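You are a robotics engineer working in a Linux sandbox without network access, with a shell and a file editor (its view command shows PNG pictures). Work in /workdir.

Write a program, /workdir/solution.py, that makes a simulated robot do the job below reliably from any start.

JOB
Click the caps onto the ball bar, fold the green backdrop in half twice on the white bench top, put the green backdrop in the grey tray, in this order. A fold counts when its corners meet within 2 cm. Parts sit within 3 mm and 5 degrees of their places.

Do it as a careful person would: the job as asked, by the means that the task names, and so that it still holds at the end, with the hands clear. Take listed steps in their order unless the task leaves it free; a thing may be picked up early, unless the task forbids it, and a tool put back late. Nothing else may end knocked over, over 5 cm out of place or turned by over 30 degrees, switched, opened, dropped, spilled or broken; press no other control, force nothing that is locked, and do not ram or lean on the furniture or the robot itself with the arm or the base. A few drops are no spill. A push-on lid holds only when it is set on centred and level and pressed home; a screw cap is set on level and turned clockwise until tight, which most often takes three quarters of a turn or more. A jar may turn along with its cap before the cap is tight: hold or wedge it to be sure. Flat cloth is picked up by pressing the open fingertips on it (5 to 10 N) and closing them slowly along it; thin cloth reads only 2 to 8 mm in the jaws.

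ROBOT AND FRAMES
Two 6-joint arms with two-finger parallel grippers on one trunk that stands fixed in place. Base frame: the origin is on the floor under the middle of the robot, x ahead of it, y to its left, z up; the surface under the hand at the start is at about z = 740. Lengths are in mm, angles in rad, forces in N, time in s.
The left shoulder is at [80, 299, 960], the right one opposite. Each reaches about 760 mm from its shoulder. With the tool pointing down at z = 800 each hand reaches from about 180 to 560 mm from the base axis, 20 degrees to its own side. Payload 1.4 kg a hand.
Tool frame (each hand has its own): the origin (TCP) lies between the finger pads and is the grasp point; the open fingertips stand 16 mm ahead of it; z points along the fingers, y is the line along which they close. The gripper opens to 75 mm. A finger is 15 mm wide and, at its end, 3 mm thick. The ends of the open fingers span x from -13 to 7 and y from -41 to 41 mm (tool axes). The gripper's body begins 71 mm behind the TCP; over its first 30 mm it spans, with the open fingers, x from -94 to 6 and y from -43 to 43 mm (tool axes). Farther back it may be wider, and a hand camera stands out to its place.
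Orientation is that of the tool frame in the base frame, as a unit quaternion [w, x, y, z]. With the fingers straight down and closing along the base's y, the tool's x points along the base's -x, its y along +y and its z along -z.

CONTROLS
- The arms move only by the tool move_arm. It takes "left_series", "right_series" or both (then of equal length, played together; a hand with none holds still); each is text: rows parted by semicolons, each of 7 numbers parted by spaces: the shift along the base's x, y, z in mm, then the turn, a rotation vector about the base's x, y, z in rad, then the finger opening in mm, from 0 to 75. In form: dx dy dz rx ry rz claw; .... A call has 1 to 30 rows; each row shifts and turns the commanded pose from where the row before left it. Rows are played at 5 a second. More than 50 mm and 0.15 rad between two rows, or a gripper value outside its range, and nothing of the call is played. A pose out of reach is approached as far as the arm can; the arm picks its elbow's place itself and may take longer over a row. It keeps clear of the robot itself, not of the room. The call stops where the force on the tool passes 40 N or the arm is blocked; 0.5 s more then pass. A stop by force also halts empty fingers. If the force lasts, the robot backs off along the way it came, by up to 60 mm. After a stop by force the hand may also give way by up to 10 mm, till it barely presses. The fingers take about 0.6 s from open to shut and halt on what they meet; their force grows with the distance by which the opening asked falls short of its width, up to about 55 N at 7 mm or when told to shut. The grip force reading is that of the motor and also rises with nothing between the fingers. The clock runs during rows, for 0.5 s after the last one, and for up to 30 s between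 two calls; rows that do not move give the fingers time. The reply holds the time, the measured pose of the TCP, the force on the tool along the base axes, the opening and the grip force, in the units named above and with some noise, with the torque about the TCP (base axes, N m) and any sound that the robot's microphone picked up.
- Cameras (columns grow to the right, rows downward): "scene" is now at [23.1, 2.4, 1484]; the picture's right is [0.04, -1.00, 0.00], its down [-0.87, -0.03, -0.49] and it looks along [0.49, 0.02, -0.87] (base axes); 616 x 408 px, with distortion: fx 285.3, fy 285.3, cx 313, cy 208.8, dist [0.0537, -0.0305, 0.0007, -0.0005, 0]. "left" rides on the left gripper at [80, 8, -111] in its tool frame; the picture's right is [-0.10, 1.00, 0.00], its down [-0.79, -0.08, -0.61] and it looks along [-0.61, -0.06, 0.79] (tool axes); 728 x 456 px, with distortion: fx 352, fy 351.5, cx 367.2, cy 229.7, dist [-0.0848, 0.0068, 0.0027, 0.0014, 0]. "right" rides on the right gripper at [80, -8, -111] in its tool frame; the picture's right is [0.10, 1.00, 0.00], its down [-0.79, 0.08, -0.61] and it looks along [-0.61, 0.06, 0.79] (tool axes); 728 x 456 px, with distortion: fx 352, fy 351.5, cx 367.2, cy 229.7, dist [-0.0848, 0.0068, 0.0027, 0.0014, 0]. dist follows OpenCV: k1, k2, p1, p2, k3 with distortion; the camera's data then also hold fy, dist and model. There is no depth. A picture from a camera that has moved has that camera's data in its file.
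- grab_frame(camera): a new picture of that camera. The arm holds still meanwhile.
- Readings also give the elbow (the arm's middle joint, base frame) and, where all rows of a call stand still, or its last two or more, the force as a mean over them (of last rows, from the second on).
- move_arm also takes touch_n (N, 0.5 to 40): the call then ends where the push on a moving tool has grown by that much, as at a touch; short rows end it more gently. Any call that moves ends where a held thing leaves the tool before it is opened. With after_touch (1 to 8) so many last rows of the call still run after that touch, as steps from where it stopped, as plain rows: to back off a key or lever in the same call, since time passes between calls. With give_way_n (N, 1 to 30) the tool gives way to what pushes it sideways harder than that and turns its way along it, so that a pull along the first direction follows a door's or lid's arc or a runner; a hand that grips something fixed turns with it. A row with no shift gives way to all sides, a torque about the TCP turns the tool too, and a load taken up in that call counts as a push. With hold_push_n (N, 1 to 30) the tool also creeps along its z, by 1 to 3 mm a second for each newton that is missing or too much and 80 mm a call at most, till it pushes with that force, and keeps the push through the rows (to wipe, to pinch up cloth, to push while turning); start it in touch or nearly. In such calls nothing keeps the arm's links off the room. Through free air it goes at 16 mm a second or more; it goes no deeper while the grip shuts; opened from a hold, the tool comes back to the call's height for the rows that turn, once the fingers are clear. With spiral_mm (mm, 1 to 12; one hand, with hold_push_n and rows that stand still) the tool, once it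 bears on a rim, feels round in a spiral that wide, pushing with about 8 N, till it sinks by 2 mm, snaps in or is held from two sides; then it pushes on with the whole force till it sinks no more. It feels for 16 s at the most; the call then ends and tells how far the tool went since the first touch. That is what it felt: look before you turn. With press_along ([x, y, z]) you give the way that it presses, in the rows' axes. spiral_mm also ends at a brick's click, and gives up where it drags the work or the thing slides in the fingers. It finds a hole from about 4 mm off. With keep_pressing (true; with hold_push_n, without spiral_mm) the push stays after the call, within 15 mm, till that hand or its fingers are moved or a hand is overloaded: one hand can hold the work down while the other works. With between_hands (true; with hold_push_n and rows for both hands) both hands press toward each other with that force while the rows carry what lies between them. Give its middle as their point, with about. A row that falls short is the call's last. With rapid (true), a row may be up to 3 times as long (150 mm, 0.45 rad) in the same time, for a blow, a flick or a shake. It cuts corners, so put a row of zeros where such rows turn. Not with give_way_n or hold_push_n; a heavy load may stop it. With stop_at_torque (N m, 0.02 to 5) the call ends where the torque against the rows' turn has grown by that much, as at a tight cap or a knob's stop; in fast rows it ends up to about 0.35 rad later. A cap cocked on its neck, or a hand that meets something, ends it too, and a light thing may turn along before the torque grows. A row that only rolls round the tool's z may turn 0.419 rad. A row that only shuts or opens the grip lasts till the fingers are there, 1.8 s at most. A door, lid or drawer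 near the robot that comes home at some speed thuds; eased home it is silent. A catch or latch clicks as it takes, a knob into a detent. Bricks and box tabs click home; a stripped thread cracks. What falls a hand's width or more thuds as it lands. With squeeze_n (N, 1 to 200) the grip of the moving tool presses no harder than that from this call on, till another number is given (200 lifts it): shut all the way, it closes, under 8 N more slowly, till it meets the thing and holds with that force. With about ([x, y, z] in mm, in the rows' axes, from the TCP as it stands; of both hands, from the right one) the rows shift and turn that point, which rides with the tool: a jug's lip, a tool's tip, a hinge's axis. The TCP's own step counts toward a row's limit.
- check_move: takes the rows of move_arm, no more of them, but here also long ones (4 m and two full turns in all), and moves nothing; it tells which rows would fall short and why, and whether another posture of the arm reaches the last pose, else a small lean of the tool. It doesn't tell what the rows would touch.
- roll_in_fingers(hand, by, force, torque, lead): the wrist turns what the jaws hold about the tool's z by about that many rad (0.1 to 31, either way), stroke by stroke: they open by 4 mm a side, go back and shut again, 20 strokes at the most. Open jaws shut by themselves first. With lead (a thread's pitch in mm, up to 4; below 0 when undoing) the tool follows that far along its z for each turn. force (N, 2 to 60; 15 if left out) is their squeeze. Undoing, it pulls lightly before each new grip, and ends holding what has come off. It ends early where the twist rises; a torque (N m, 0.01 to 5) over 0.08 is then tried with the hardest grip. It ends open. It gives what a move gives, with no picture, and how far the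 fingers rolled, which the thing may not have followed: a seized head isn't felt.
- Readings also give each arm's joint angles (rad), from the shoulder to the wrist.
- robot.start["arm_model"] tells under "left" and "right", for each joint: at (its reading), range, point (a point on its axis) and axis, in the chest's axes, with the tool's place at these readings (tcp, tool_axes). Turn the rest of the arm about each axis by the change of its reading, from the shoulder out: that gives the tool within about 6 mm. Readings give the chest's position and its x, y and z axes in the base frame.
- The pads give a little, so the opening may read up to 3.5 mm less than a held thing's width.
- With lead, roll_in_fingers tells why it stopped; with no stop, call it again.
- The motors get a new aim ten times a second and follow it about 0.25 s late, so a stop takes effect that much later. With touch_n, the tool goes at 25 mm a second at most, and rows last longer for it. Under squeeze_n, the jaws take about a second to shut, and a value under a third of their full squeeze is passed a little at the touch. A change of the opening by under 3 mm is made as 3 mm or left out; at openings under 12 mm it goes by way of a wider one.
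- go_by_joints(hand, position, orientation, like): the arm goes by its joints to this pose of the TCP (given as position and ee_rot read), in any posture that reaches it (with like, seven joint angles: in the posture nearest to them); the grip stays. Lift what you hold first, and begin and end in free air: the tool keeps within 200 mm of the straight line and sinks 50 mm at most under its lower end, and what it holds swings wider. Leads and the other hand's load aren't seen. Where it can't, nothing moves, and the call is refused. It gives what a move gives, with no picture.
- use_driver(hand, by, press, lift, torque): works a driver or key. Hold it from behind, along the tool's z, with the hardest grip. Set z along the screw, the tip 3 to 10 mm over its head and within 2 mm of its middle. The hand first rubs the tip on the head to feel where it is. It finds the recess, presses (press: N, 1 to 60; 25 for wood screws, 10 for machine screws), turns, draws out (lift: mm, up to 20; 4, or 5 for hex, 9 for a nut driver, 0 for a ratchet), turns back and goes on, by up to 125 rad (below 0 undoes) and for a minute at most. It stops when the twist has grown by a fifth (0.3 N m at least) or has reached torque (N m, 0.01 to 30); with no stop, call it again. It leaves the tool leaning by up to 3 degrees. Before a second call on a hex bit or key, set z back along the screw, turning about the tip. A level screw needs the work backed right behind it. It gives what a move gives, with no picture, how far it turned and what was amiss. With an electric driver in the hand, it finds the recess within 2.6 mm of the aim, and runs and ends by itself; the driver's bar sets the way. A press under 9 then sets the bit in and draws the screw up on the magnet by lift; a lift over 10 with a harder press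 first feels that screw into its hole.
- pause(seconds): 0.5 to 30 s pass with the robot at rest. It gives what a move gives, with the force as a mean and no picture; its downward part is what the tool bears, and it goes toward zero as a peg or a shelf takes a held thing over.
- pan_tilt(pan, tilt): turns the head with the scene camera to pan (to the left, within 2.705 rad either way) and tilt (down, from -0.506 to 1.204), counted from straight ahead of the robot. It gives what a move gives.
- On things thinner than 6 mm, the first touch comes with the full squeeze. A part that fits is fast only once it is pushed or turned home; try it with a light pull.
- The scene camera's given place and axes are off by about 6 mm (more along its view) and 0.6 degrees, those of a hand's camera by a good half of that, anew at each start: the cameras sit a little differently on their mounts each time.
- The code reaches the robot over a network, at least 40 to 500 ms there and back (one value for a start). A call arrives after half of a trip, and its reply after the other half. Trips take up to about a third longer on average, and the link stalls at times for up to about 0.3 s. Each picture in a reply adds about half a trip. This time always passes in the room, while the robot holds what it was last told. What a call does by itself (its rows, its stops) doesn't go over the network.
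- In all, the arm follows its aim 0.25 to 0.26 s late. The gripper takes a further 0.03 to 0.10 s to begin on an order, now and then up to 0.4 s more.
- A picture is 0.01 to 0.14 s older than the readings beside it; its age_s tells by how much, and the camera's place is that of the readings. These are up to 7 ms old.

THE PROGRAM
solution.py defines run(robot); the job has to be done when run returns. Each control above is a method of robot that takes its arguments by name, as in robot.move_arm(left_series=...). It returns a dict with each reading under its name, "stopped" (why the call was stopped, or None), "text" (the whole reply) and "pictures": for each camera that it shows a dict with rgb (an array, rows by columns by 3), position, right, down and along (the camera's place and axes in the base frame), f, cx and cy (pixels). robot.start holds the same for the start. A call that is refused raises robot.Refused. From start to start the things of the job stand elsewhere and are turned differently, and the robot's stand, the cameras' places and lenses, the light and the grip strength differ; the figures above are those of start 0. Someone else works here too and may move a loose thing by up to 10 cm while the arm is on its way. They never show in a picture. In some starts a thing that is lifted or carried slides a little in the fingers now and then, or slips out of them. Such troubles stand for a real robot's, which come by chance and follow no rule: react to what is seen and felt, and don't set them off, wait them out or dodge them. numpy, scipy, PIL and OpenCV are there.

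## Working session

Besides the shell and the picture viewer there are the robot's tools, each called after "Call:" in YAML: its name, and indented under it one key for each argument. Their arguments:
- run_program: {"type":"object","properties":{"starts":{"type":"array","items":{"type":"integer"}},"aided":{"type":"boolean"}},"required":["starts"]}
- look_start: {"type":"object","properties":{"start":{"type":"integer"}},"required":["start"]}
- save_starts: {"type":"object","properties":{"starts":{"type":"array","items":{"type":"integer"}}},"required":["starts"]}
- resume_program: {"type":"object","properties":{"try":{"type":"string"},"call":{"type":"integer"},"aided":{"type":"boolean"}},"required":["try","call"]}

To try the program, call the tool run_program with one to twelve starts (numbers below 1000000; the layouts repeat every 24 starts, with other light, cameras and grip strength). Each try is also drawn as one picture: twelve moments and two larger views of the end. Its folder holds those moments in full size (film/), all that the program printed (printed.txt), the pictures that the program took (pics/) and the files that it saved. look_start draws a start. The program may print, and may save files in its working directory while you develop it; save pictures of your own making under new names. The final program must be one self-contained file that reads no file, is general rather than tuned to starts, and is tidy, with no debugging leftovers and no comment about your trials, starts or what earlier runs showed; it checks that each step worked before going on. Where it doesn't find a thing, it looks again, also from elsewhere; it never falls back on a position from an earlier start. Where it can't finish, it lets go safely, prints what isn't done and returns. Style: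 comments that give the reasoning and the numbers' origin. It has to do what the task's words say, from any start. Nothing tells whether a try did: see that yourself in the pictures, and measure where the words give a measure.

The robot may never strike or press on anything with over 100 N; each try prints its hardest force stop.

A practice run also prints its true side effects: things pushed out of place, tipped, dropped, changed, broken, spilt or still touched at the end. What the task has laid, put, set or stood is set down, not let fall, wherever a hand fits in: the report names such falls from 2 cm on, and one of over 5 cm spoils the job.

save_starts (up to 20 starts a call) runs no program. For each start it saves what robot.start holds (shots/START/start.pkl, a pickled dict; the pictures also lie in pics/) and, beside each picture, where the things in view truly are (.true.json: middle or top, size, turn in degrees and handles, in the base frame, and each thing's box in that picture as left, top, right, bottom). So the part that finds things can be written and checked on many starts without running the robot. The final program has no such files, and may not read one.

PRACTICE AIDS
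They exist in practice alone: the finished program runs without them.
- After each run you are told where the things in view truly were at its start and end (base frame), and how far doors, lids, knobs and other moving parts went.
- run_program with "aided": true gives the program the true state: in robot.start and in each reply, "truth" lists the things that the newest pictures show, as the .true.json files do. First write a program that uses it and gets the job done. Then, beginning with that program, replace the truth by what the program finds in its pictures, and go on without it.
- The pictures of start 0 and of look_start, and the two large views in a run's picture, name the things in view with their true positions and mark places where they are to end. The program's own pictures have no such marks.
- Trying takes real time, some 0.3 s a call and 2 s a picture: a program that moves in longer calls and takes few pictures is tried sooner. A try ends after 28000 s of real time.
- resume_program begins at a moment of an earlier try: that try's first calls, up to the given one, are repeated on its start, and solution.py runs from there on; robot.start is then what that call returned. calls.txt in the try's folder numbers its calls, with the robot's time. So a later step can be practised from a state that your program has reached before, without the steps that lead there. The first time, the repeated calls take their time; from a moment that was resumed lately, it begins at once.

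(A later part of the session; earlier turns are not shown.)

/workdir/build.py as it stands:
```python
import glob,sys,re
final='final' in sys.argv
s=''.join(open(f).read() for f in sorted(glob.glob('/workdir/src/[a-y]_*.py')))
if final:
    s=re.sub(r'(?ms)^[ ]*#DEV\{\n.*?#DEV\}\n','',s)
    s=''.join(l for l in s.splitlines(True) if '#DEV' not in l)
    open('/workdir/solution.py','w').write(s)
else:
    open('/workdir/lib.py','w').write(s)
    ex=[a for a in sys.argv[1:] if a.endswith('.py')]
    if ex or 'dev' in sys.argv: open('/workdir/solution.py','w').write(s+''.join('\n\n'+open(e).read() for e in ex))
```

View /workdir/v/a.png

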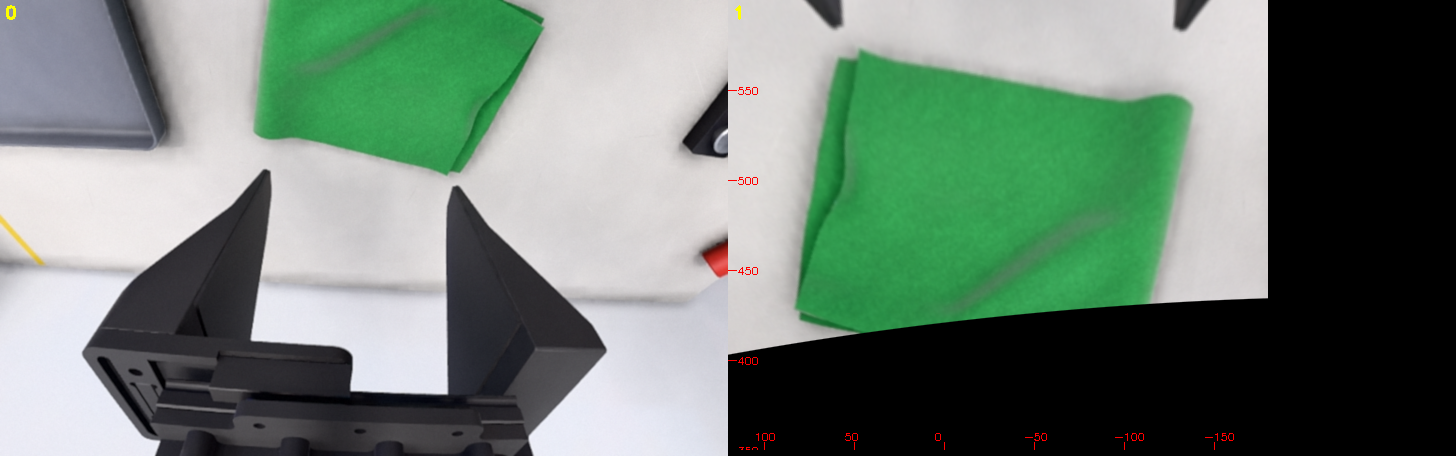

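```bash
cd /workdir && ls && wc -l src/*.py xdev.py && cat b.sh && cat xend.py && cat x23.py
```

```text
__pycache__
b.sh
build.py
cams.pkl
cl.sh
cm.py
cnt
cr.py
crop.py
dev.py
fing.pkl
fitcam.py
fiterr.py
fiterr0.py
fiterr2.py
fitfing.py
fitgeo.py
k0.py
kin.py
lay.py
lg.sh
lib.py
mont.py
p2.sh
pics
pk.sh
plan.py
runs
s2.sh
shots
show.sh
sn.sh
solution.py
src
src_bak_0330
start0
t1.py
t10.py
t11.py
t12.py
t13.py
t14.py
t15.py
t16.py
t17.py
t18.py
t19.py
t2.py
t20.py
t21.py
t22.py
t23.py
t24.py
t25.py
t26.py
t27.py
t28.py
t29.py
t3.py
t30.py
t31.py
t32.py
t33.py
t34.py
t35.py
t36.py
t37.py
t38.py
t39.py
t4.py
t40.py
t41.py
t42.py
t5.py
t6.py
t7.py
t8.py
t9.py
tab.py
v
vis.py
x1.py
x10.py
x11.py
x12.py
x13.py
x14.py
x15.py
x16.py
x17.py
x18.py
x19.py
x2.py
x20.py
x21.py
x22.py
x23.py
x24.py
x25.py
x26.py
x27.py
x28.py
x29.py
x3.py
x30.py
x31.py
x32.py
x33.py
x34.py
x35.py
x36.py
x37.py
x38.py
x39.py
x4.py
x40.py
x41.py
x42.py
x43.py
x44.py
x45.py
x46.py
x47.py
x48.py
x49.py
x5.py
x50.py
x51.py
x52.py
x53.py
x54.py
x55.py
x56.py
x57.py
x58.py
x59.py
x6.py
x60.py
x61.py
x62.py
x63.py
x64.py
x65.py
x7.py
x8.py
x9.py
xdev.py
xend.py
   151 src/a_base.py
   598 src/b_vision.py
   117 src/b_zroom.py
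   376 src/c_motion.py
   401 src/d_caps.py
   304 xdev.py
  1947 total
#!/bin/bash
cd /workdir; rm -f cnt; python3 build.py xdev.py $@ xend.py
_run=run
def run(robot):
    import traceback
    try:_run(robot)
    except Exception as e:P('EXC',repr(e)[:200],[f'{f.name}:{f.line[:70]}' for f in traceback.extract_tb(e.__traceback__)[1:3]])
def run(robot):
    zr,side=variant([(45,0),(80,20)])
    rig=restore(robot,'/workdir/runs/042_start0/state.pkl');cal=rig.calibration
    r=rig.arms['right'];w=55;yr=-38
    pose=press_pose(np.array([425,yr,741.]),RR(8,0),w)
    rig.swing({'right':r.angles(shifted(pose,70*UP))},opening=w);pics(rig,'right')
    top_pinch(rig,{'right':pose},w,12,first=False);pics(rig,'right')
    def go(*W,step=15):lines(rig,{'right':[tipat(np.array([x,y,741+z]),RR(8,s)) for x,y,z,s in W]},step=step)
    go((425,yr-20,12,side),(422,-120,zr,side));st(rig,'a',['right']);pics(rig,'right','scene')
    go((418,-230,zr,side));st(rig,'b',['right']);pics(rig,'right','scene')
    go((414,-320,zr,side));st(rig,'c',['right']);pics(rig,'scene')
    go((412,-390,20,side),(412,-425,8,side));st(rig,'d',['right'])
    rig.grip({'right':30},rows=1)
    lines(rig,{'right':[shifted(r.target,np.array([0,-10,10.])),shifted(r.target,np.array([0,-10,100.]))]});st(rig,'up',[]);pics(rig,'right')
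    park(rig);pics(rig,'scene')
```

```bash
cd /workdir && cat xdev.py
```

```text
#DEV helpers appended to experiments
import pickle,sys,time
np.set_printoptions(precision=2,suppress=True,linewidth=190)
_f=None
def P(*a):
    global _f
    if _f is None:_f=open('log.txt','w')
    print(*a,file=_f,flush=True)
def T(rig,name): return [t for t in rig.reply.get('truth',[]) if t['name']==name]
def view_pose(cal,hand,target,axes,dist,off=20):
    """tool pose with target at distance dist on the ray `off` degrees from tool z"""
    m=cal.mount[hand][0];ray=np.array([-np.sin(off*DEG),-0.05*SIDE[hand],np.cos(off*DEG)])
    return np.asarray(target,float)-axes@(m+dist*ray),axes
def quick_cal(rig,hands=('left','right')):
    cal=rig.calibration
    for h in SIDE: cal.mount[h]=fit_mount(View(h,rig.robot.start['pictures'][h]))[0]
    bar=np.array(T(rig,'ball bar')[0]['centre']);cal.set_landmark('bar',[bar[0],bar[1],0],[.5,.5,.003])
    park=PARK
    for h in hands:
        o='left' if h=='right' else 'right'
        rig.swing({o:rig.arms[o].angles(park[o])})
        az=heading(bar-arm_root(h))
        L=[(0,10,0,330),(50,0,20,300),(-50,0,-20,300),(0,22,0,290),(30,20,-15,260),(-30,20,15,260),(60,15,25,270),(-60,15,-25,270),(0,0,0,250)] if h=='left' else [(0,35,0,420),(-30,30,20,400),(20,40,-10,380),(-50,20,35,400),(0,50,0,360)]
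        for y,l,s,d in L:
            pose=view_pose(cal,h,bar,tool_axes(az+y*DEG,l*DEG,s*DEG),d)
            q,sp=cal.motor_angles(h,pose)
            if sp<10 or pose[0][2]<850 or (q<JOINT_LOW+.1).any() or (q>JOINT_HIGH-.1).any():P('skip',h,y,l,s,sp,pose[0]);continue
            rig.swing({h:q});v=rig.look(h);ok=cal.see_bar(v);P(h,ok,np.array(getattr(v,'bar_fit',0)),cal.x[cal.INDEX[h][:6]]/DEG)
    rig.swing({h:rig.arms[h].angles(park[h]) for h in SIDE})
def dump(rig,name='state.pkl',**more):
    pickle.dump((rig.calibration.__dict__,{h:{k:v for k,v in a.__dict__.items() if k!='calibration'} for h,a in rig.arms.items()},more),open(name,'wb'));pickle.dump({k:v for k,v in rig.room.__dict__.items() if k!='calibration'},open(name+'.room','wb'))
def restore(robot,path):
    rig=Rig(robot);d=pickle.load(open(path,'rb'));rig.calibration.__dict__.update(d[0])
    c=rig.calibration
    if len(c.x)==59:
        i=np.r_[0:21,24:45,48:65];x=np.zeros(65);x[i]=c.x;C=np.eye(65)*1e-4;C[np.ix_(i,i)]=c.cov;c.x,c.cov=x,C
        for o in(12,36):c.x[o:o+6]+=c.ARM_USUAL[12:18]
    for h in SIDE:rig.arms[h].__dict__.update(d[1][h])
    import os
    rig.room.frame=rig.calibration.bar.copy()
    if os.path.exists(path+'.room'):rig.room.__dict__.update(pickle.load(open(path+'.room','rb')))
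    rig.note(robot.start);rig.more=d[2] if len(d)>2 else {};return rig
def cloth(rig):
    c=T(rig,'green backdrop');return np.array(c[0]['own_corners']) if c else None
def st(rig,tag,hands=SIDE):
    c=T(rig,'green backdrop')
    P(tag,'t',rig.reply['time'],*[f"{h[0]} {rig.arms[h].pose[0].round(1)} e{(rig.arms[h].pose[0]-rig.arms[h].target[0]).round(1)} F{rig.arms[h].force} w{rig.arms[h].width}" for h in hands],c and (np.array(c[0].get('own_corners')).astype(int).tolist(),c[0].get('top_z'),c[0].get('lies_open')))
def tip_pose(p,R):
    "pose whose lowest fingertip corner is at height p.z, tip centre over p"
    low=min((R@[x,0,16])[2] for x in(-7,7));c=R@[0,0,16];return np.array([p[0]-c[0],p[1]-c[1],p[2]-low]),R
def lines(rig,ways,step=15,opening=None,hold=1):
    hs=list(ways);here={h:rig.arms[h].target for h in hs};paths={h:[] for h in hs}
    for k in range(len(ways[hs[0]])):
        n=int(max(max(np.linalg.norm(ways[h][k][0]-here[h][0]),300*np.linalg.norm(turn_between(here[h][1],ways[h][k][1]))) for h in hs)/step)+1
        for h in hs:
            paths[h]+=[rig.arms[h].angles(blend(here[h],ways[h][k],(i+1)/n)) for i in range(n)];here[h]=ways[h][k]
    rig.follow({h:p+p[-1:]*hold for h,p in paths.items()},opening)
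def pinch(rig,poses,w,F=9):
    rig.swing({h:rig.arms[h].angles(shifted(p,60*UP)) for h,p in poses.items()},opening=w)
    lines(rig,{h:[shifted(p,12*UP)] for h,p in poses.items()})
    lines(rig,{h:[shifted(p,5*UP)] for h,p in poses.items()},step=4)
    for h in poses:rig.settle(h,shifted(poses[h],5*UP),within=1.2)
    lines(rig,{h:[p] for h,p in poses.items()},step=3)
    rows={}
    for h in poses:
        a=rig.arms[h];e=a.give(-F*UP)
        rows[h]=[a.step_to(a.goal,w,e*t) for t in(.5,1,1)]
    rig.play(rows);st(rig,'press',poses)
    rig.play({h:[np.r_[np.zeros(6),x] for x in list(np.arange(w-4,11,-4))+[0,0,0]] for h in poses})
    for h in poses:rig.arms[h].opening=0
    st(rig,'shut',poses)
PARK={'left':(np.array([330,440,1000.]),tool_axes(25*DEG,15*DEG)),'right':(np.array([330,-440,1000.]),tool_axes(-25*DEG,15*DEG))}
def park(rig):rig.swing({h:rig.arms[h].angles(PARK[h]) for h in SIDE})
def pics(rig,*c):
    for x in c:rig.look(x)
_note=Rig.note
KNOWN=('stops so far','time','left_','right_','chest','head pan','truth')
def note(self,reply):
    _note(self,reply)
    extra=[l[:260] for l in reply['text'].splitlines() if not l.startswith(KNOWN) and 'joints allow' not in l]
    if extra and extra!=['taken']:P('  REPLY',reply['time'],extra)
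    for h,a in self.arms.items():
        d=(inverse(h,*a.told)[0]-a.q)/DEG
        if getattr(self,'watch',0) and np.abs(d).max()>2.5:P('  OFF',reply['time'],h,d)
    return reply
Rig.note=note
def cloth_cal(rig):
    cal=rig.calibration;C=cloth(rig);cal.set_landmark('cloth',C[:,:2]+[1,-1],3.0);mid=C.mean(0)
    v=rig.look('scene');P('scene',cal.see_bar(v),cal.see_cloth(v),getattr(v,'cloth_fit',0))
    for h in SIDE:
        s=SIDE[h];n=C[0 if s>0 else 1];f=C[3 if s>0 else 2]
        for tgt,y,l,sd,d in[(mid,0,10,0,330),(mid,-90*s,20,0,330),((n+f)/2,-90*s,0,0,300),(n,-90*s,0,0,220),(n,-20*s,0,0,220),(f,0,30,0,220),(mid,-45*s,25,0,300)]:
            pose=view_pose(cal,h,tgt,turn_about(1,-(l if abs(y)==90 else 0)*DEG)@tool_axes(y*DEG,(0 if abs(y)==90 else l)*DEG,sd*DEG),d,off=15)
            q,sp=cal.motor_angles(h,pose)
            if sp<10 or pose[0][2]<820 or (q<JOINT_LOW+.1).any() or (q>JOINT_HIGH-.1).any() or (pose[0]+pose[1]@[87,0,-120])[0]<195:P('skip',h,y,l,sp,pose[0]);continue
            rig.swing({h:q});v=rig.look(h);pre=v.pose;k=cal.see_cloth(v);ok=cal.see_bar(v)
            P(h,y,l,k,np.array(getattr(v,'cloth_fit',0)),ok,np.array(getattr(v,'bar_fit',0)),'moved',v.pose[0]-pre[0],turn_between(pre[1],v.pose[1])/DEG,cal.x[cal.INDEX[h][:6]]/DEG)
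        rig.swing({h:rig.arms[h].angles(PARK[h])})
    P(cal.cloth-C[:,:2],cal.bar)
def press_pose(p,R,w):
    low=min((R@[x,y,16])[2] for x in(-7,7) for y in(-w/2,w/2));c=R@[0,0,16];return np.array([p[0]-c[0],p[1]-c[1],p[2]-low]),R
def pinch1(rig,poses,w,F=7,rate=4,first=True):
    if first:rig.swing({h:rig.arms[h].angles(shifted(p,50*UP)) for h,p in poses.items()},opening=w)
    lines(rig,{h:[shifted(p,14*UP)] for h,p in poses.items()},opening=w)
    lines(rig,{h:[shifted(p,7*UP)] for h,p in poses.items()},step=4)
    for h in poses:rig.settle(h,shifted(poses[h],7*UP),within=1.0)
    lines(rig,{h:[shifted(p,-2*UP)] for h,p in poses.items()},step=3)
    rows={};out={}
    for h in poses:
        a=rig.arms[h];e=a.give(-F*UP)
        rows[h]=[a.step_to(a.goal,w,e*t) for t in(.5,1,1)]
    rig.play(rows)
    for h in poses:a=rig.arms[h];out[h]=[a.pose[0]-poses[h][0],turn_between(poses[h][1],a.pose[1])/DEG,a.force[2]]
    ws=list(np.arange(w-rate,11,-rate))
    try:rig.play({h:[np.r_[0,0,.05*(-1)**i,0,0,0,x] for i,x in enumerate(ws+ws[-1:]*(len(ws)%2))] for h in poses})
    except Stopped as e:P('STOP',e)
    pics(rig,*poses)
    try:rig.grip({h:0 for h in poses},rows=1)
    except Stopped as e:P('STOP2',e)
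    for h in poses:a=rig.arms[h];a.opening=0;out[h]+=[a.pose[0]-poses[h][0],a.width]
    return out

def pinch2(rig,poses,w,F=6,first=True):
    if first:rig.swing({h:rig.arms[h].angles(shifted(p,50*UP)) for h,p in poses.items()},opening=w)
    lines(rig,{h:[shifted(p,16*UP),shifted(p,12*UP),shifted(p,9*UP)] for h,p in poses.items()},opening=w)
    for h in poses:rig.settle(h,shifted(poses[h],9*UP),within=1.8,tries=2)
    rows={}
    for h in poses:
        a=rig.arms[h];rows[h]=[a.step_to(a.angles(shifted(poses[h],z*UP)),w) for z in(6,3,0)];e=a.give(-F*UP)
        rows[h]+=[a.step_to(a.goal,w,e*t) for t in(.5,1,1)]
    rig.play(rows);st(rig,'press',poses)
    for h in poses:
        a=rig.arms[h];dz=a.pose[0][2]-poses[h][0][2];a.goal=a.angles(shifted(poses[h],dz*UP));e=a.give(-F*UP)
        ws=list(np.arange(w-4,0,-4))+[0,0,0]
        rows[h]=[a.rows_to(a.goal+a.lead+e*(1+.01*(-1)**i),x) for i,x in enumerate(ws)]
    try:rig.play(rows)
    except Stopped as e:P('STOP',e);rig.grip({h:0 for h in poses},rows=1)
    st(rig,'shut',poses)
def edge_pinch(rig,h,edge,d,R,bite=22,gap=9,F=8,tilt=2,sweep=1,first=True,pic=False,rate=3.5):
    a=rig.arms[h];w=bite+gap;R=turn(tilt*DEG*np.cross(d,UP))@R
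    pose=press_pose(raised(edge+(bite-w/2)*d,740),R,w)
    if first:rig.swing({h:a.angles(shifted(pose,50*UP))},opening=w)
    lines(rig,{h:[shifted(pose,16*UP),shifted(pose,12*UP),shifted(pose,9*UP)]},opening=w)
    rig.settle(h,shifted(pose,9*UP),within=1.2,tries=3)
    rows=[a.step_to(a.angles(shifted(pose,z*UP)),w) for z in(6,3,0)];e=a.give(-F*UP)
    rig.play({h:rows+[a.step_to(a.goal,w,e*t) for t in(.5,1,1)]})
    out=[a.pose[0]-pose[0],turn_between(pose[1],a.pose[1])@np.cross(d,UP)/DEG,a.force[2]]
    if pic:rig.look(h)
    pose=shifted(pose,(a.pose[0][2]-pose[0][2])*UP)
    ws=list(np.arange(w-rate,11,-rate))
    rows=[a.step_to(a.angles(shifted(pose,(sweep+.01)*d*(w-x+2*rate)/2)),x,e) for x in ws]
    try:rig.play({h:rows})
    except Stopped as x:out+=['S']
    if pic:rig.look(h)
    try:rig.grip({h:0},rows=1)
    except Stopped as x:out+=['S2']
    out+=[(a.pose[0]-pose[0])@d,'w',a.width]
    return out,shifted(pose,d*sweep*w/2)
def unpinch(rig,poses,outs,w,F=4,rate=4,sweep=1):
    rows={}
    for h,p in poses.items():
        a=rig.arms[h];rows[h]=[a.step_to(a.angles(p),0)];e=a.give(-F*UP);rows[h]+=[a.step_to(a.goal,0,e)]*1
    rig.play(rows);st(rig,'touch',poses)
    for h,p in poses.items():
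        a=rig.arms[h];e=a.give(-F*UP)
        rows[h]=[a.step_to(a.angles(shifted(p,(sweep+.01)*outs[h]*min(x+rate,w)/2)),x,e) for x in list(np.arange(8,w,rate))+[w]]
    rig.play(rows)
def top_pinch(rig,poses,w,F=11,first=True,rate=4,end=None):
    if first:rig.swing({h:rig.arms[h].angles(shifted(p,50*UP)) for h,p in poses.items()},opening=w)
    lines(rig,{h:[shifted(p,16*UP),shifted(p,12*UP),shifted(p,9*UP)] for h,p in poses.items()},opening=w)
    for h in poses:rig.settle(h,shifted(poses[h],9*UP),within=1.2,tries=3)
    rows={}
    for h in poses:
        a=rig.arms[h];rows[h]=[a.step_to(a.angles(shifted(poses[h],z*UP)),w) for z in(6,3,0)];e=a.give(-F*UP)
        rows[h]+=[a.step_to(a.goal,w,e*t) for t in(.5,1,1)]
    rig.play(rows);st(rig,'press',poses)
    cmd={h:inverse(h,*rig.arms[h].told)[0] for h in poses}
    for x in list(np.linspace(w,15,int(round((w-15)/8))+1)[1:])+[0]:
        try:rig.play({h:[np.r_[np.zeros(6),x]] for h in poses})
        except Stopped:rig.play({h:[rig.arms[h].rows_to(cmd[h],x)] for h in poses})
    for h in poses:rig.arms[h].opening=0
    st(rig,'shut',poses);P([rig.reply[h+'_finger_force'] for h in poses])
def variant(L):
    import os
    n=int(open('/workdir/cnt').read()) if os.path.exists('/workdir/cnt') else 0
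    open('/workdir/cnt','w').write(str(n+1));P('VARIANT',n,L[n%len(L)]);return L[n%len(L)]
def tipat(p,R):
    low=min((R@[x,y,16])[2] for x in(-7,7) for y in(-4,4));c=R@[0,0,16];return np.array([p[0]-c[0],p[1]-c[1],p[2]-low]),R
def RR(lean,side,yaw=0):return turn_about(2,yaw)@turn_about(0,side*DEG)@turn_about(1,-lean*DEG)@np.diag([-1.,1,-1])
def tip(a):return a.pose[0]+16*a.pose[1][:,2]
def edge_pinches(rig,spec,bite=20,gap=8,F=8,thick=1.7,first=True,pic=False,lead=0,rate=4):
    "spec {hand:(edge point, inward dir, R)}; inner finger stays put"
    w=bite+gap;poses={}
    for h,(edge,d,R) in spec.items():
        poses[h]=press_pose(raised(edge+(bite-w/2)*d,740),turn((thick/w+1*DEG)*np.cross(d,UP))@R,w)
    if first:rig.swing({h:rig.arms[h].angles(shifted(p,50*UP)) for h,p in poses.items()},opening=w)
    lines(rig,{h:[shifted(p,18*UP),shifted(p,14*UP),shifted(p,11*UP)] for h,p in poses.items()},opening=w)
    for h in poses:rig.settle(h,shifted(poses[h],11*UP),within=1.2,tries=3)
    rows={}
    for h in poses:
        a=rig.arms[h];rows[h]=[a.step_to(a.angles(shifted(poses[h],z*UP)),w) for z in(7,3,0)];e=a.give(-F*UP)
        rows[h]+=[a.step_to(a.goal,w,e*t) for t in(.5,1,1)]
    rig.play(rows)
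    if pic:pics(rig,*poses)
    for h in poses:
        a=rig.arms[h];d=spec[h][1];P('press',h,a.pose[0]-poses[h][0],'tilt',turn_between(poses[h][1],a.pose[1])@np.cross(d,UP)/DEG,a.force[2])
        poses[h]=shifted(poses[h],(a.pose[0][2]-poses[h][0][2])*UP)
    p0={h:rig.arms[h].pose[0] for h in poses}
    ws=list(np.arange(w-rate,11,-rate))+[0,0]
    for attempt in range(3):
        rows={}
        for h in poses:
            a=rig.arms[h];d=spec[h][1];e=a.give(-F*UP+lead*d)
            rows[h]=[a.step_to(a.angles(shifted(poses[h],d*(w-max(x-rate,4))/2)),x,e) for x in ws]
        try:rig.play(rows);break
        except Stopped:ws=[0,0]
    for h in poses:a=rig.arms[h];P('shut',h,'inner moved',(a.pose[0]-p0[h])@spec[h][1]-(w-a.width)/2,'w',a.width,rig.reply[h+'_finger_force'])
    if pic:pics(rig,*poses)
    return {h:shifted(poses[h],spec[h][1]*(w-4)/2) for h in poses}
def RY(yaw,out=0,fwd=0):return turn_about(1,-fwd*DEG)@tool_axes(yaw*DEG,out*DEG)
def true_caps(rig):
    return [(np.array(c['centre']),-level(c['yaw']*DEG) if c['tilt']>45 else -UP) for c in T(rig,'sphere cap')]
def capst(rig,tag):
    a=rig.arms['left'];P(tag,'t',rig.reply['time'],a.pose[0],'e',a.pose[0]-a.target[0],turn_between(a.target[1],a.pose[1])/DEG,'F',a.force,'w',a.width,rig.reply['left_finger_force'],[(c['centre'],c['yaw'],c['tilt']) for c in T(rig,'sphere cap') if np.linalg.norm((c['centre']-a.pose[0])[:2])<45])
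def dump_views(rig):
    for v,_ in rig.views:v.field={k:f.astype(np.float16) for k,f in v.field.items() if 0}
    pickle.dump([(v.__dict__,c) for v,c in rig.views],open('views.pkl','wb'))
def tilt_of(a,pose,d):return turn_between(pose[1],a.pose[1])@np.cross(d,UP)/DEG
def hook_pinch(rig,h,edge,d,R,bite=43,gap=8,F=8,lead=0,thick=1.7,tilt=1,first=True,cams=(),stepw=8,fade=0.0):
    a=rig.arms[h];w=bite+gap
    pose=press_pose(raised(edge+(bite-w/2)*d,740),turn((thick/w+tilt*DEG)*np.cross(d,UP))@R,w)
    if first:rig.swing({h:a.angles(shifted(pose,50*UP))},opening=w)
    lines(rig,{h:[shifted(pose,18*UP),shifted(pose,14*UP),shifted(pose,11*UP)]},opening=w)
    rig.settle(h,shifted(pose,11*UP),within=1.2,tries=3)
    rows=[a.step_to(a.angles(shifted(pose,z*UP)),w) for z in(7,3,0)];e=a.give(-F*UP)
    rig.play({h:rows+[a.step_to(a.goal,w,e*t) for t in(.5,1,1)]});pics(rig,*cams)
    P('press',h,a.pose[0]-pose[0],'tilt',tilt_of(a,pose,d),a.force[2])
    pose=shifted(pose,(a.pose[0][2]-pose[0][2])*UP);p0=a.pose[0];out=[];x=w
    while x>0:
        x0=x;x=x-stepw if x-stepw>13 else 0
        ws=[(x0+x)/2,x] if x else [0,0,0]
        e=a.give(-F*(1-fade*(x==0))*UP+lead*d)
        try:rig.play({h:[a.step_to(a.angles(shifted(pose,d*(w-max(k,4))/2)),k,e) for k in ws]})
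        except Stopped:out.append('S')
        out.append((round(a.width),round((a.pose[0]-p0)@d-(w-a.width)/2),round(tilt_of(a,pose,d),1)))
        if 20<x<29:pics(rig,*cams)
    rig.grip({h:0},rows=1);P('shut',h,out,'w',a.width,rig.reply[h+'_finger_force']);pics(rig,*cams)
    return shifted(pose,d*(w-4)/2)
def observe(rig,h,target,yaw,lean,side,dist):
    rig.swing({h:rig.arms[h].angles(view_pose(rig.calibration,h,target,tool_axes(yaw*DEG,lean*DEG,side*DEG),dist,off=15))},opening=75)
def press_down(rig,poses,ws,F):
    "ws {hand:opening}; gives poses at the height reached"
    hs=list(poses)
    for z in((18,14,11),):
        rows={h:[rig.arms[h].step_to(rig.arms[h].angles(blend(rig.arms[h].target,shifted(poses[h],11*UP),t)),ws[h]) for t in(.25,.33,.5,1,1)] for h in hs}
        rig.play(rows)
    for h in hs:rig.settle(h,shifted(poses[h],11*UP),within=1.2,tries=3)
    rows={}
    for h in hs:
        a=rig.arms[h];rows[h]=[a.step_to(a.angles(shifted(poses[h],z*UP)),ws[h]) for z in(7,3,0)];e=a.give(-F*UP)
        rows[h]+=[a.step_to(a.goal,ws[h],e*t) for t in(.5,1,1)]
    rig.play(rows)
    for h in hs:P('press',h,rig.arms[h].pose[0]-poses[h][0],turn_between(poses[h][1],rig.arms[h].pose[1])/DEG,rig.arms[h].force[2])
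    return {h:shifted(poses[h],(rig.arms[h].pose[0][2]-poses[h][0][2])*UP) for h in hs}
def close_steps(rig,series):
    cmd={h:inverse(h,*rig.arms[h].told)[0] for h in series}
    for xs in zip(*series.values()):
        try:rig.play({h:[np.r_[np.zeros(6),x]] for h,x in zip(series,xs)})
        except Stopped:P('S');rig.play({h:[rig.arms[h].rows_to(cmd[h],x)] for h,x in zip(series,xs)})
    for h in series:rig.arms[h].opening=series[h][-1]
def gap(rig):return round(gap_between(*[body_balls(h,rig.arms[h].pose,rig.arms[h].width) for h in SIDE]))
def gaps2(a,b,w):
    A,B=body_balls('left',a,w),body_balls('right',b,w);a,b=A[0].astype('f'),B[0].astype('f');D=np.sqrt(np.maximum((a*a).sum(-1)[...,:,None]+(b*b).sum(-1)[...,None,:]-2*a@np.swapaxes(b,-1,-2),0))-(A[1][:,None]+B[1]).astype('f')
    return D.min((-1,-2)),np.minimum(D[...,-15:,:].min((-1,-2)),D[...,-15:].min((-1,-2)))
def best_pair(rig,tips,yaw,want,w=4,weight=(1,.5,1)):
    opts={'right':grid(np.arange(0,41,10),np.arange(-10,31,5),np.arange(-10,31,10)),'left':grid(np.arange(-30,11,10),np.arange(30,61,6),np.arange(-40,1,10))};C={}
    for h in SIDE:
        ps=[tipat(tips[h],tool_axes(yaw+a*DEG,b*DEG,c*DEG)) for a,b,c in opts[h]];ps=np.array([p for p,_ in ps]),np.array([r for _,r in ps])
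        e=rig.room.ease(h,ps,w);cost=(((opts[h]-want[h])*weight)**2).sum(1)+30*np.maximum(11-e,0)**2;q,sp=rig.calibration.motor_angles(h,ps);cost+=5*np.maximum(20-sp,0)**2
        k=np.argsort(cost)[:45];C[h]=(ps[0][k],ps[1][k]),cost[k],opts[h][k],e[k]
    L,R=C['left'][0],C['right'][0];g,gl=np.moveaxis(np.array([gaps2((p,a),R,w) for p,a in zip(*L)]),1,0)
    tot=C['left'][1][:,None]+C['right'][1]+10*np.maximum(30-g,0)**2+10*np.maximum(60-gl,0)**2;i,j=np.unravel_index(tot.argmin(),tot.shape)
    P('pair',tips['right'].round(),C['left'][2][i],C['right'][2][j],round(C['left'][3][i]),round(C['right'][3][j]),round(g[i,j]),round(gl[i,j]))
    return {'left':(L[0][i],L[1][i]),'right':(R[0][j],R[1][j])}
def finger_pose(p,R,w,s):
    "pose with the tip of finger s (tool y sign) at p"
    c=R@[0,s*w/2,16];low=min((R@[k,s*(w/2+e),16])[2] for k in(-7,7) for e in(0,3));return np.array([p[0]-c[0],p[1]-c[1],p[2]-low]),R
def reanchor(rig):
    for h,a in rig.arms.items():a.adrift=True;a.opening=min(75,a.width);a.goal=a.q;a.lead=0*a.q;a.told=forward(h,a.q);rig.anchor(h);a.adrift and P('not anchored',h,a.q)
def rel(rig,v):
    C=cloth(rig);D=(C[0]+C[3])/2;u=np.cross(v,UP);return [[int((c-D)@u),int((c-D)@v),int(c[2]-741)] for c in C[1:3]],T(rig,'green backdrop')[0]['top_z'],D[:2]
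def reach_lean(rig,h,p,yaw,leans=range(0,42,3),need=28):
    for l in leans:
        q,sp=rig.calibration.motor_angles(h,tipat(p,tool_axes(yaw,l*DEG)))
        if sp>need and (JOINT_HIGH-q).min()>.15:break
    return tool_axes(yaw,l*DEG)
def unroll(rig,h,pin,d,tilt=3,F=5,w=74):
    a=rig.arms[h];R=turn(-tilt*DEG*np.cross(UP,d))@reach_lean(rig,h,pin,heading(d)-np.pi/2)
    def at(x,z=0):return finger_pose(pin+z*UP,R,x,-1)
    lines(rig,{h:[at(4,45)]},opening=0,step=25);lines(rig,{h:[at(4,20),at(4,10)]},step=8)
    rows=[a.step_to(a.angles(at(4,z)),0) for z in(4,0)];e=a.give(-F*UP)
    rig.play({h:rows+[a.step_to(a.goal,0,e*t) for t in(.5,1,1)]});dz=a.pose[0][2]-at(4)[0][2]
    rig.play({h:[a.step_to(a.angles(at(x,dz)),x,e) for x in list(np.arange(12,w+1,5))+[w]]})
    lines(rig,{h:[at(w,15),at(w,45)]});P('swept',rel(rig,d))
```

```bash
cd /workdir && cat x58.py && echo ------- && cat x64.py && echo ------- && cat x65.py && echo ---- && cat x39.py && cat cl.sh pk.sh
```

```text
def run(robot):
    th,B2=variant([(15,(335,-135))]);th*=DEG
    rig=restore(robot,'/workdir/runs/017_start0/state.pkl');cal=rig.calibration
    C=cloth(rig);w=40;L=308
    u=unit(C[2]+C[3]-C[0]-C[1]);u[2]=0;v=np.cross(UP,u);yaw=heading(u)
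    def R(h,lean,yaw=0):return tool_axes(yaw,lean*DEG)@np.diag([-1.,1,-1])@tool_axes(-SIDE[h]*np.pi/2)
    g={h:raised(C[0 if h=='left' else 1]+(L/2+2)*u-SIDE[h]*v*14) for h in SIDE}
    top_pinch(rig,{h:press_pose(g[h],R(h,0,yaw),w) for h in SIDE},w)
    span=np.linalg.norm(rig.arms['left'].pose[0]-rig.arms['right'].pose[0])-2
    u=level(-th);v=np.cross(UP,u);c=raised(B2)+194*v+15*u
    def at(x,z,lean):return {h:tip_pose(c+x*u+SIDE[h]*span/2*v+z*UP,R(h,lean,-th)) for h in SIDE}
    def go(*W,step=20):
        P([[round(rig.room.ease(h,(w[h][0][None],w[h][1][None]),4)[0]) for h in SIDE] for w in W]);lines(rig,{h:[w[h] for w in W] for h in SIDE},step=step)
    lines(rig,{h:[shifted(rig.arms[h].target,30*UP)] for h in SIDE})
    go(at(L/2,L/2,20),at(L/2+30,L/2+20,22));rig.note(robot.pause(seconds=1));st(rig,'hang')
    go(at(L/2+20,L/2,22),at(L/2-55,L/2-45,22),step=10)
    go(at(25,28,25))
    go(at(0,8,35),step=10);st(rig,'down')
    rig.grip({h:30 for h in SIDE},rows=1)
    lines(rig,{h:[shifted(rig.arms[h].target,25*(UP-u)),shifted(rig.arms[h].target,90*UP-25*u)] for h in SIDE})
    park(rig);rig.note(robot.pause(seconds=.5));st(rig,'end');dump(rig);pics(rig,'scene')
-------
def run(robot):
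    h,bite,off,fl,H,side=variant([('right',43,68,-12,220,10),('left',43,70,28,170,-30)]);Ht=170
    rig=restore(robot,'/workdir/runs/107_start0/state.pkl');cal=rig.calibration;o='left' if h=='right' else 'right'
    C=cloth(rig);a=rig.arms[h];v=unit(C[0]+C[3]-C[1]-C[2]);v[2]=0;u=np.cross(v,UP);yaw=heading(u)
    A=raised((C[1]+C[2])/2);R=tool_axes(yaw,fl*DEG)
    rig.travel(h,shifted(press_pose(A-off*u+18*v,R,51),40*UP),51)
    g=edge_pinches(rig,{h:(A-off*u,v,R)},bite,F=9,first=False,lead=1)[h];t0=raised(g[0]+16*g[1][:,2])
    def at(dy,z,l,s=0):return tipat(t0+dy*v+z*UP,tool_axes(yaw,l*DEG,s*DEG))
    def go(*W,step=20):lines(rig,{h:list(W)},step=step)
    l=max(fl,5)
    go(shifted(g,30*UP));st(rig,'lift',[]);pics(rig,h)
    go(at(0,120,l),at(0,H,l+8),step=25)
    go(at(0,Ht,l));st(rig,'turn',[]);pics(rig,h)
    C=cloth(rig);D=(C[0]+C[3])/2;dy=(D-t0)@v-bite;dx=(D-A)@u;P('dy',dy,'dx',dx);t0=t0+dx*u
    go(at(dy-125,Ht-25,l),at(dy-30,45,l+5,side),at(dy+5,14,l+5,side),step=12);P('down',rel(rig,v));pics(rig,h)
    rig.grip({h:24},rows=1);p=a.target
    go(shifted(p,10*UP+8*v),shifted(p,25*UP+30*v),shifted(p,90*UP+40*v),step=8);P('released',rel(rig,v));pics(rig,h)
-------
def run(robot):
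    bite,gp,zr=variant([(30,10,45),(45,10,45),(20,10,45)])
    rig=restore(robot,'/workdir/runs/107_start0/state.pkl');cal=rig.calibration;reanchor(rig);r=rig.arms['right']
    yaw=-10*DEG;u=level(yaw);v=np.cross(UP,u)
    C=cloth(rig);D=raised((C[0]+C[3])/2,746);unroll(rig,'right',D-25*u-78*v,v)
    C=cloth(rig);D=raised((C[0]+C[3])/2,746)
    observe(rig,'right',D-70*u-100*v,0,10,0,300);pics(rig,'right');dump(rig)
----
def run(robot):
    rig=Rig(robot);cal=rig.calibration
    get_bearings(rig);P('cal',rig.reply['time'],cal.bar,T(rig,'ball bar')[0]['centre'],np.sqrt(np.diag(cal.cov))[54:57],cal.x[:6]/DEG,cal.x[18:24]);dump(rig,'cal.pkl')
    try:click_caps(rig)
    except Failure as e:P('FAIL',e)
    dump(rig);dump_views(rig)
#!/bin/bash
# cl.sh run [regex]: compact log
grep -E "${2:-.}" runs/$1/log.txt | grep -vE "  (half|over t|at t|laid t|inspect|above|grip)|'taken'" | sed -E 's/np.float(64|32)//g; s/array//g; s/ +/ /g;s/([0-9]\.[0-9])[0-9]{3,}/\1/g; s/([0-9])\.0?([], ])/\1\2/g' | cut -c1-${W:-200}
#!/bin/bash
# pk.sh K cols scale [pattern]: compact log + montage of the last K pictures of the newest run
d=$(ls -d runs/* | tail -1); W=${W:-230} ./cl.sh ${d#runs/}
python3 mont.py v/a.png ${2:-4} ${3:-0.5} $(ls $d/pics/*.png | grep -E "${4:-.}" | sort -t/ -k4 -n | tail -$1)
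```

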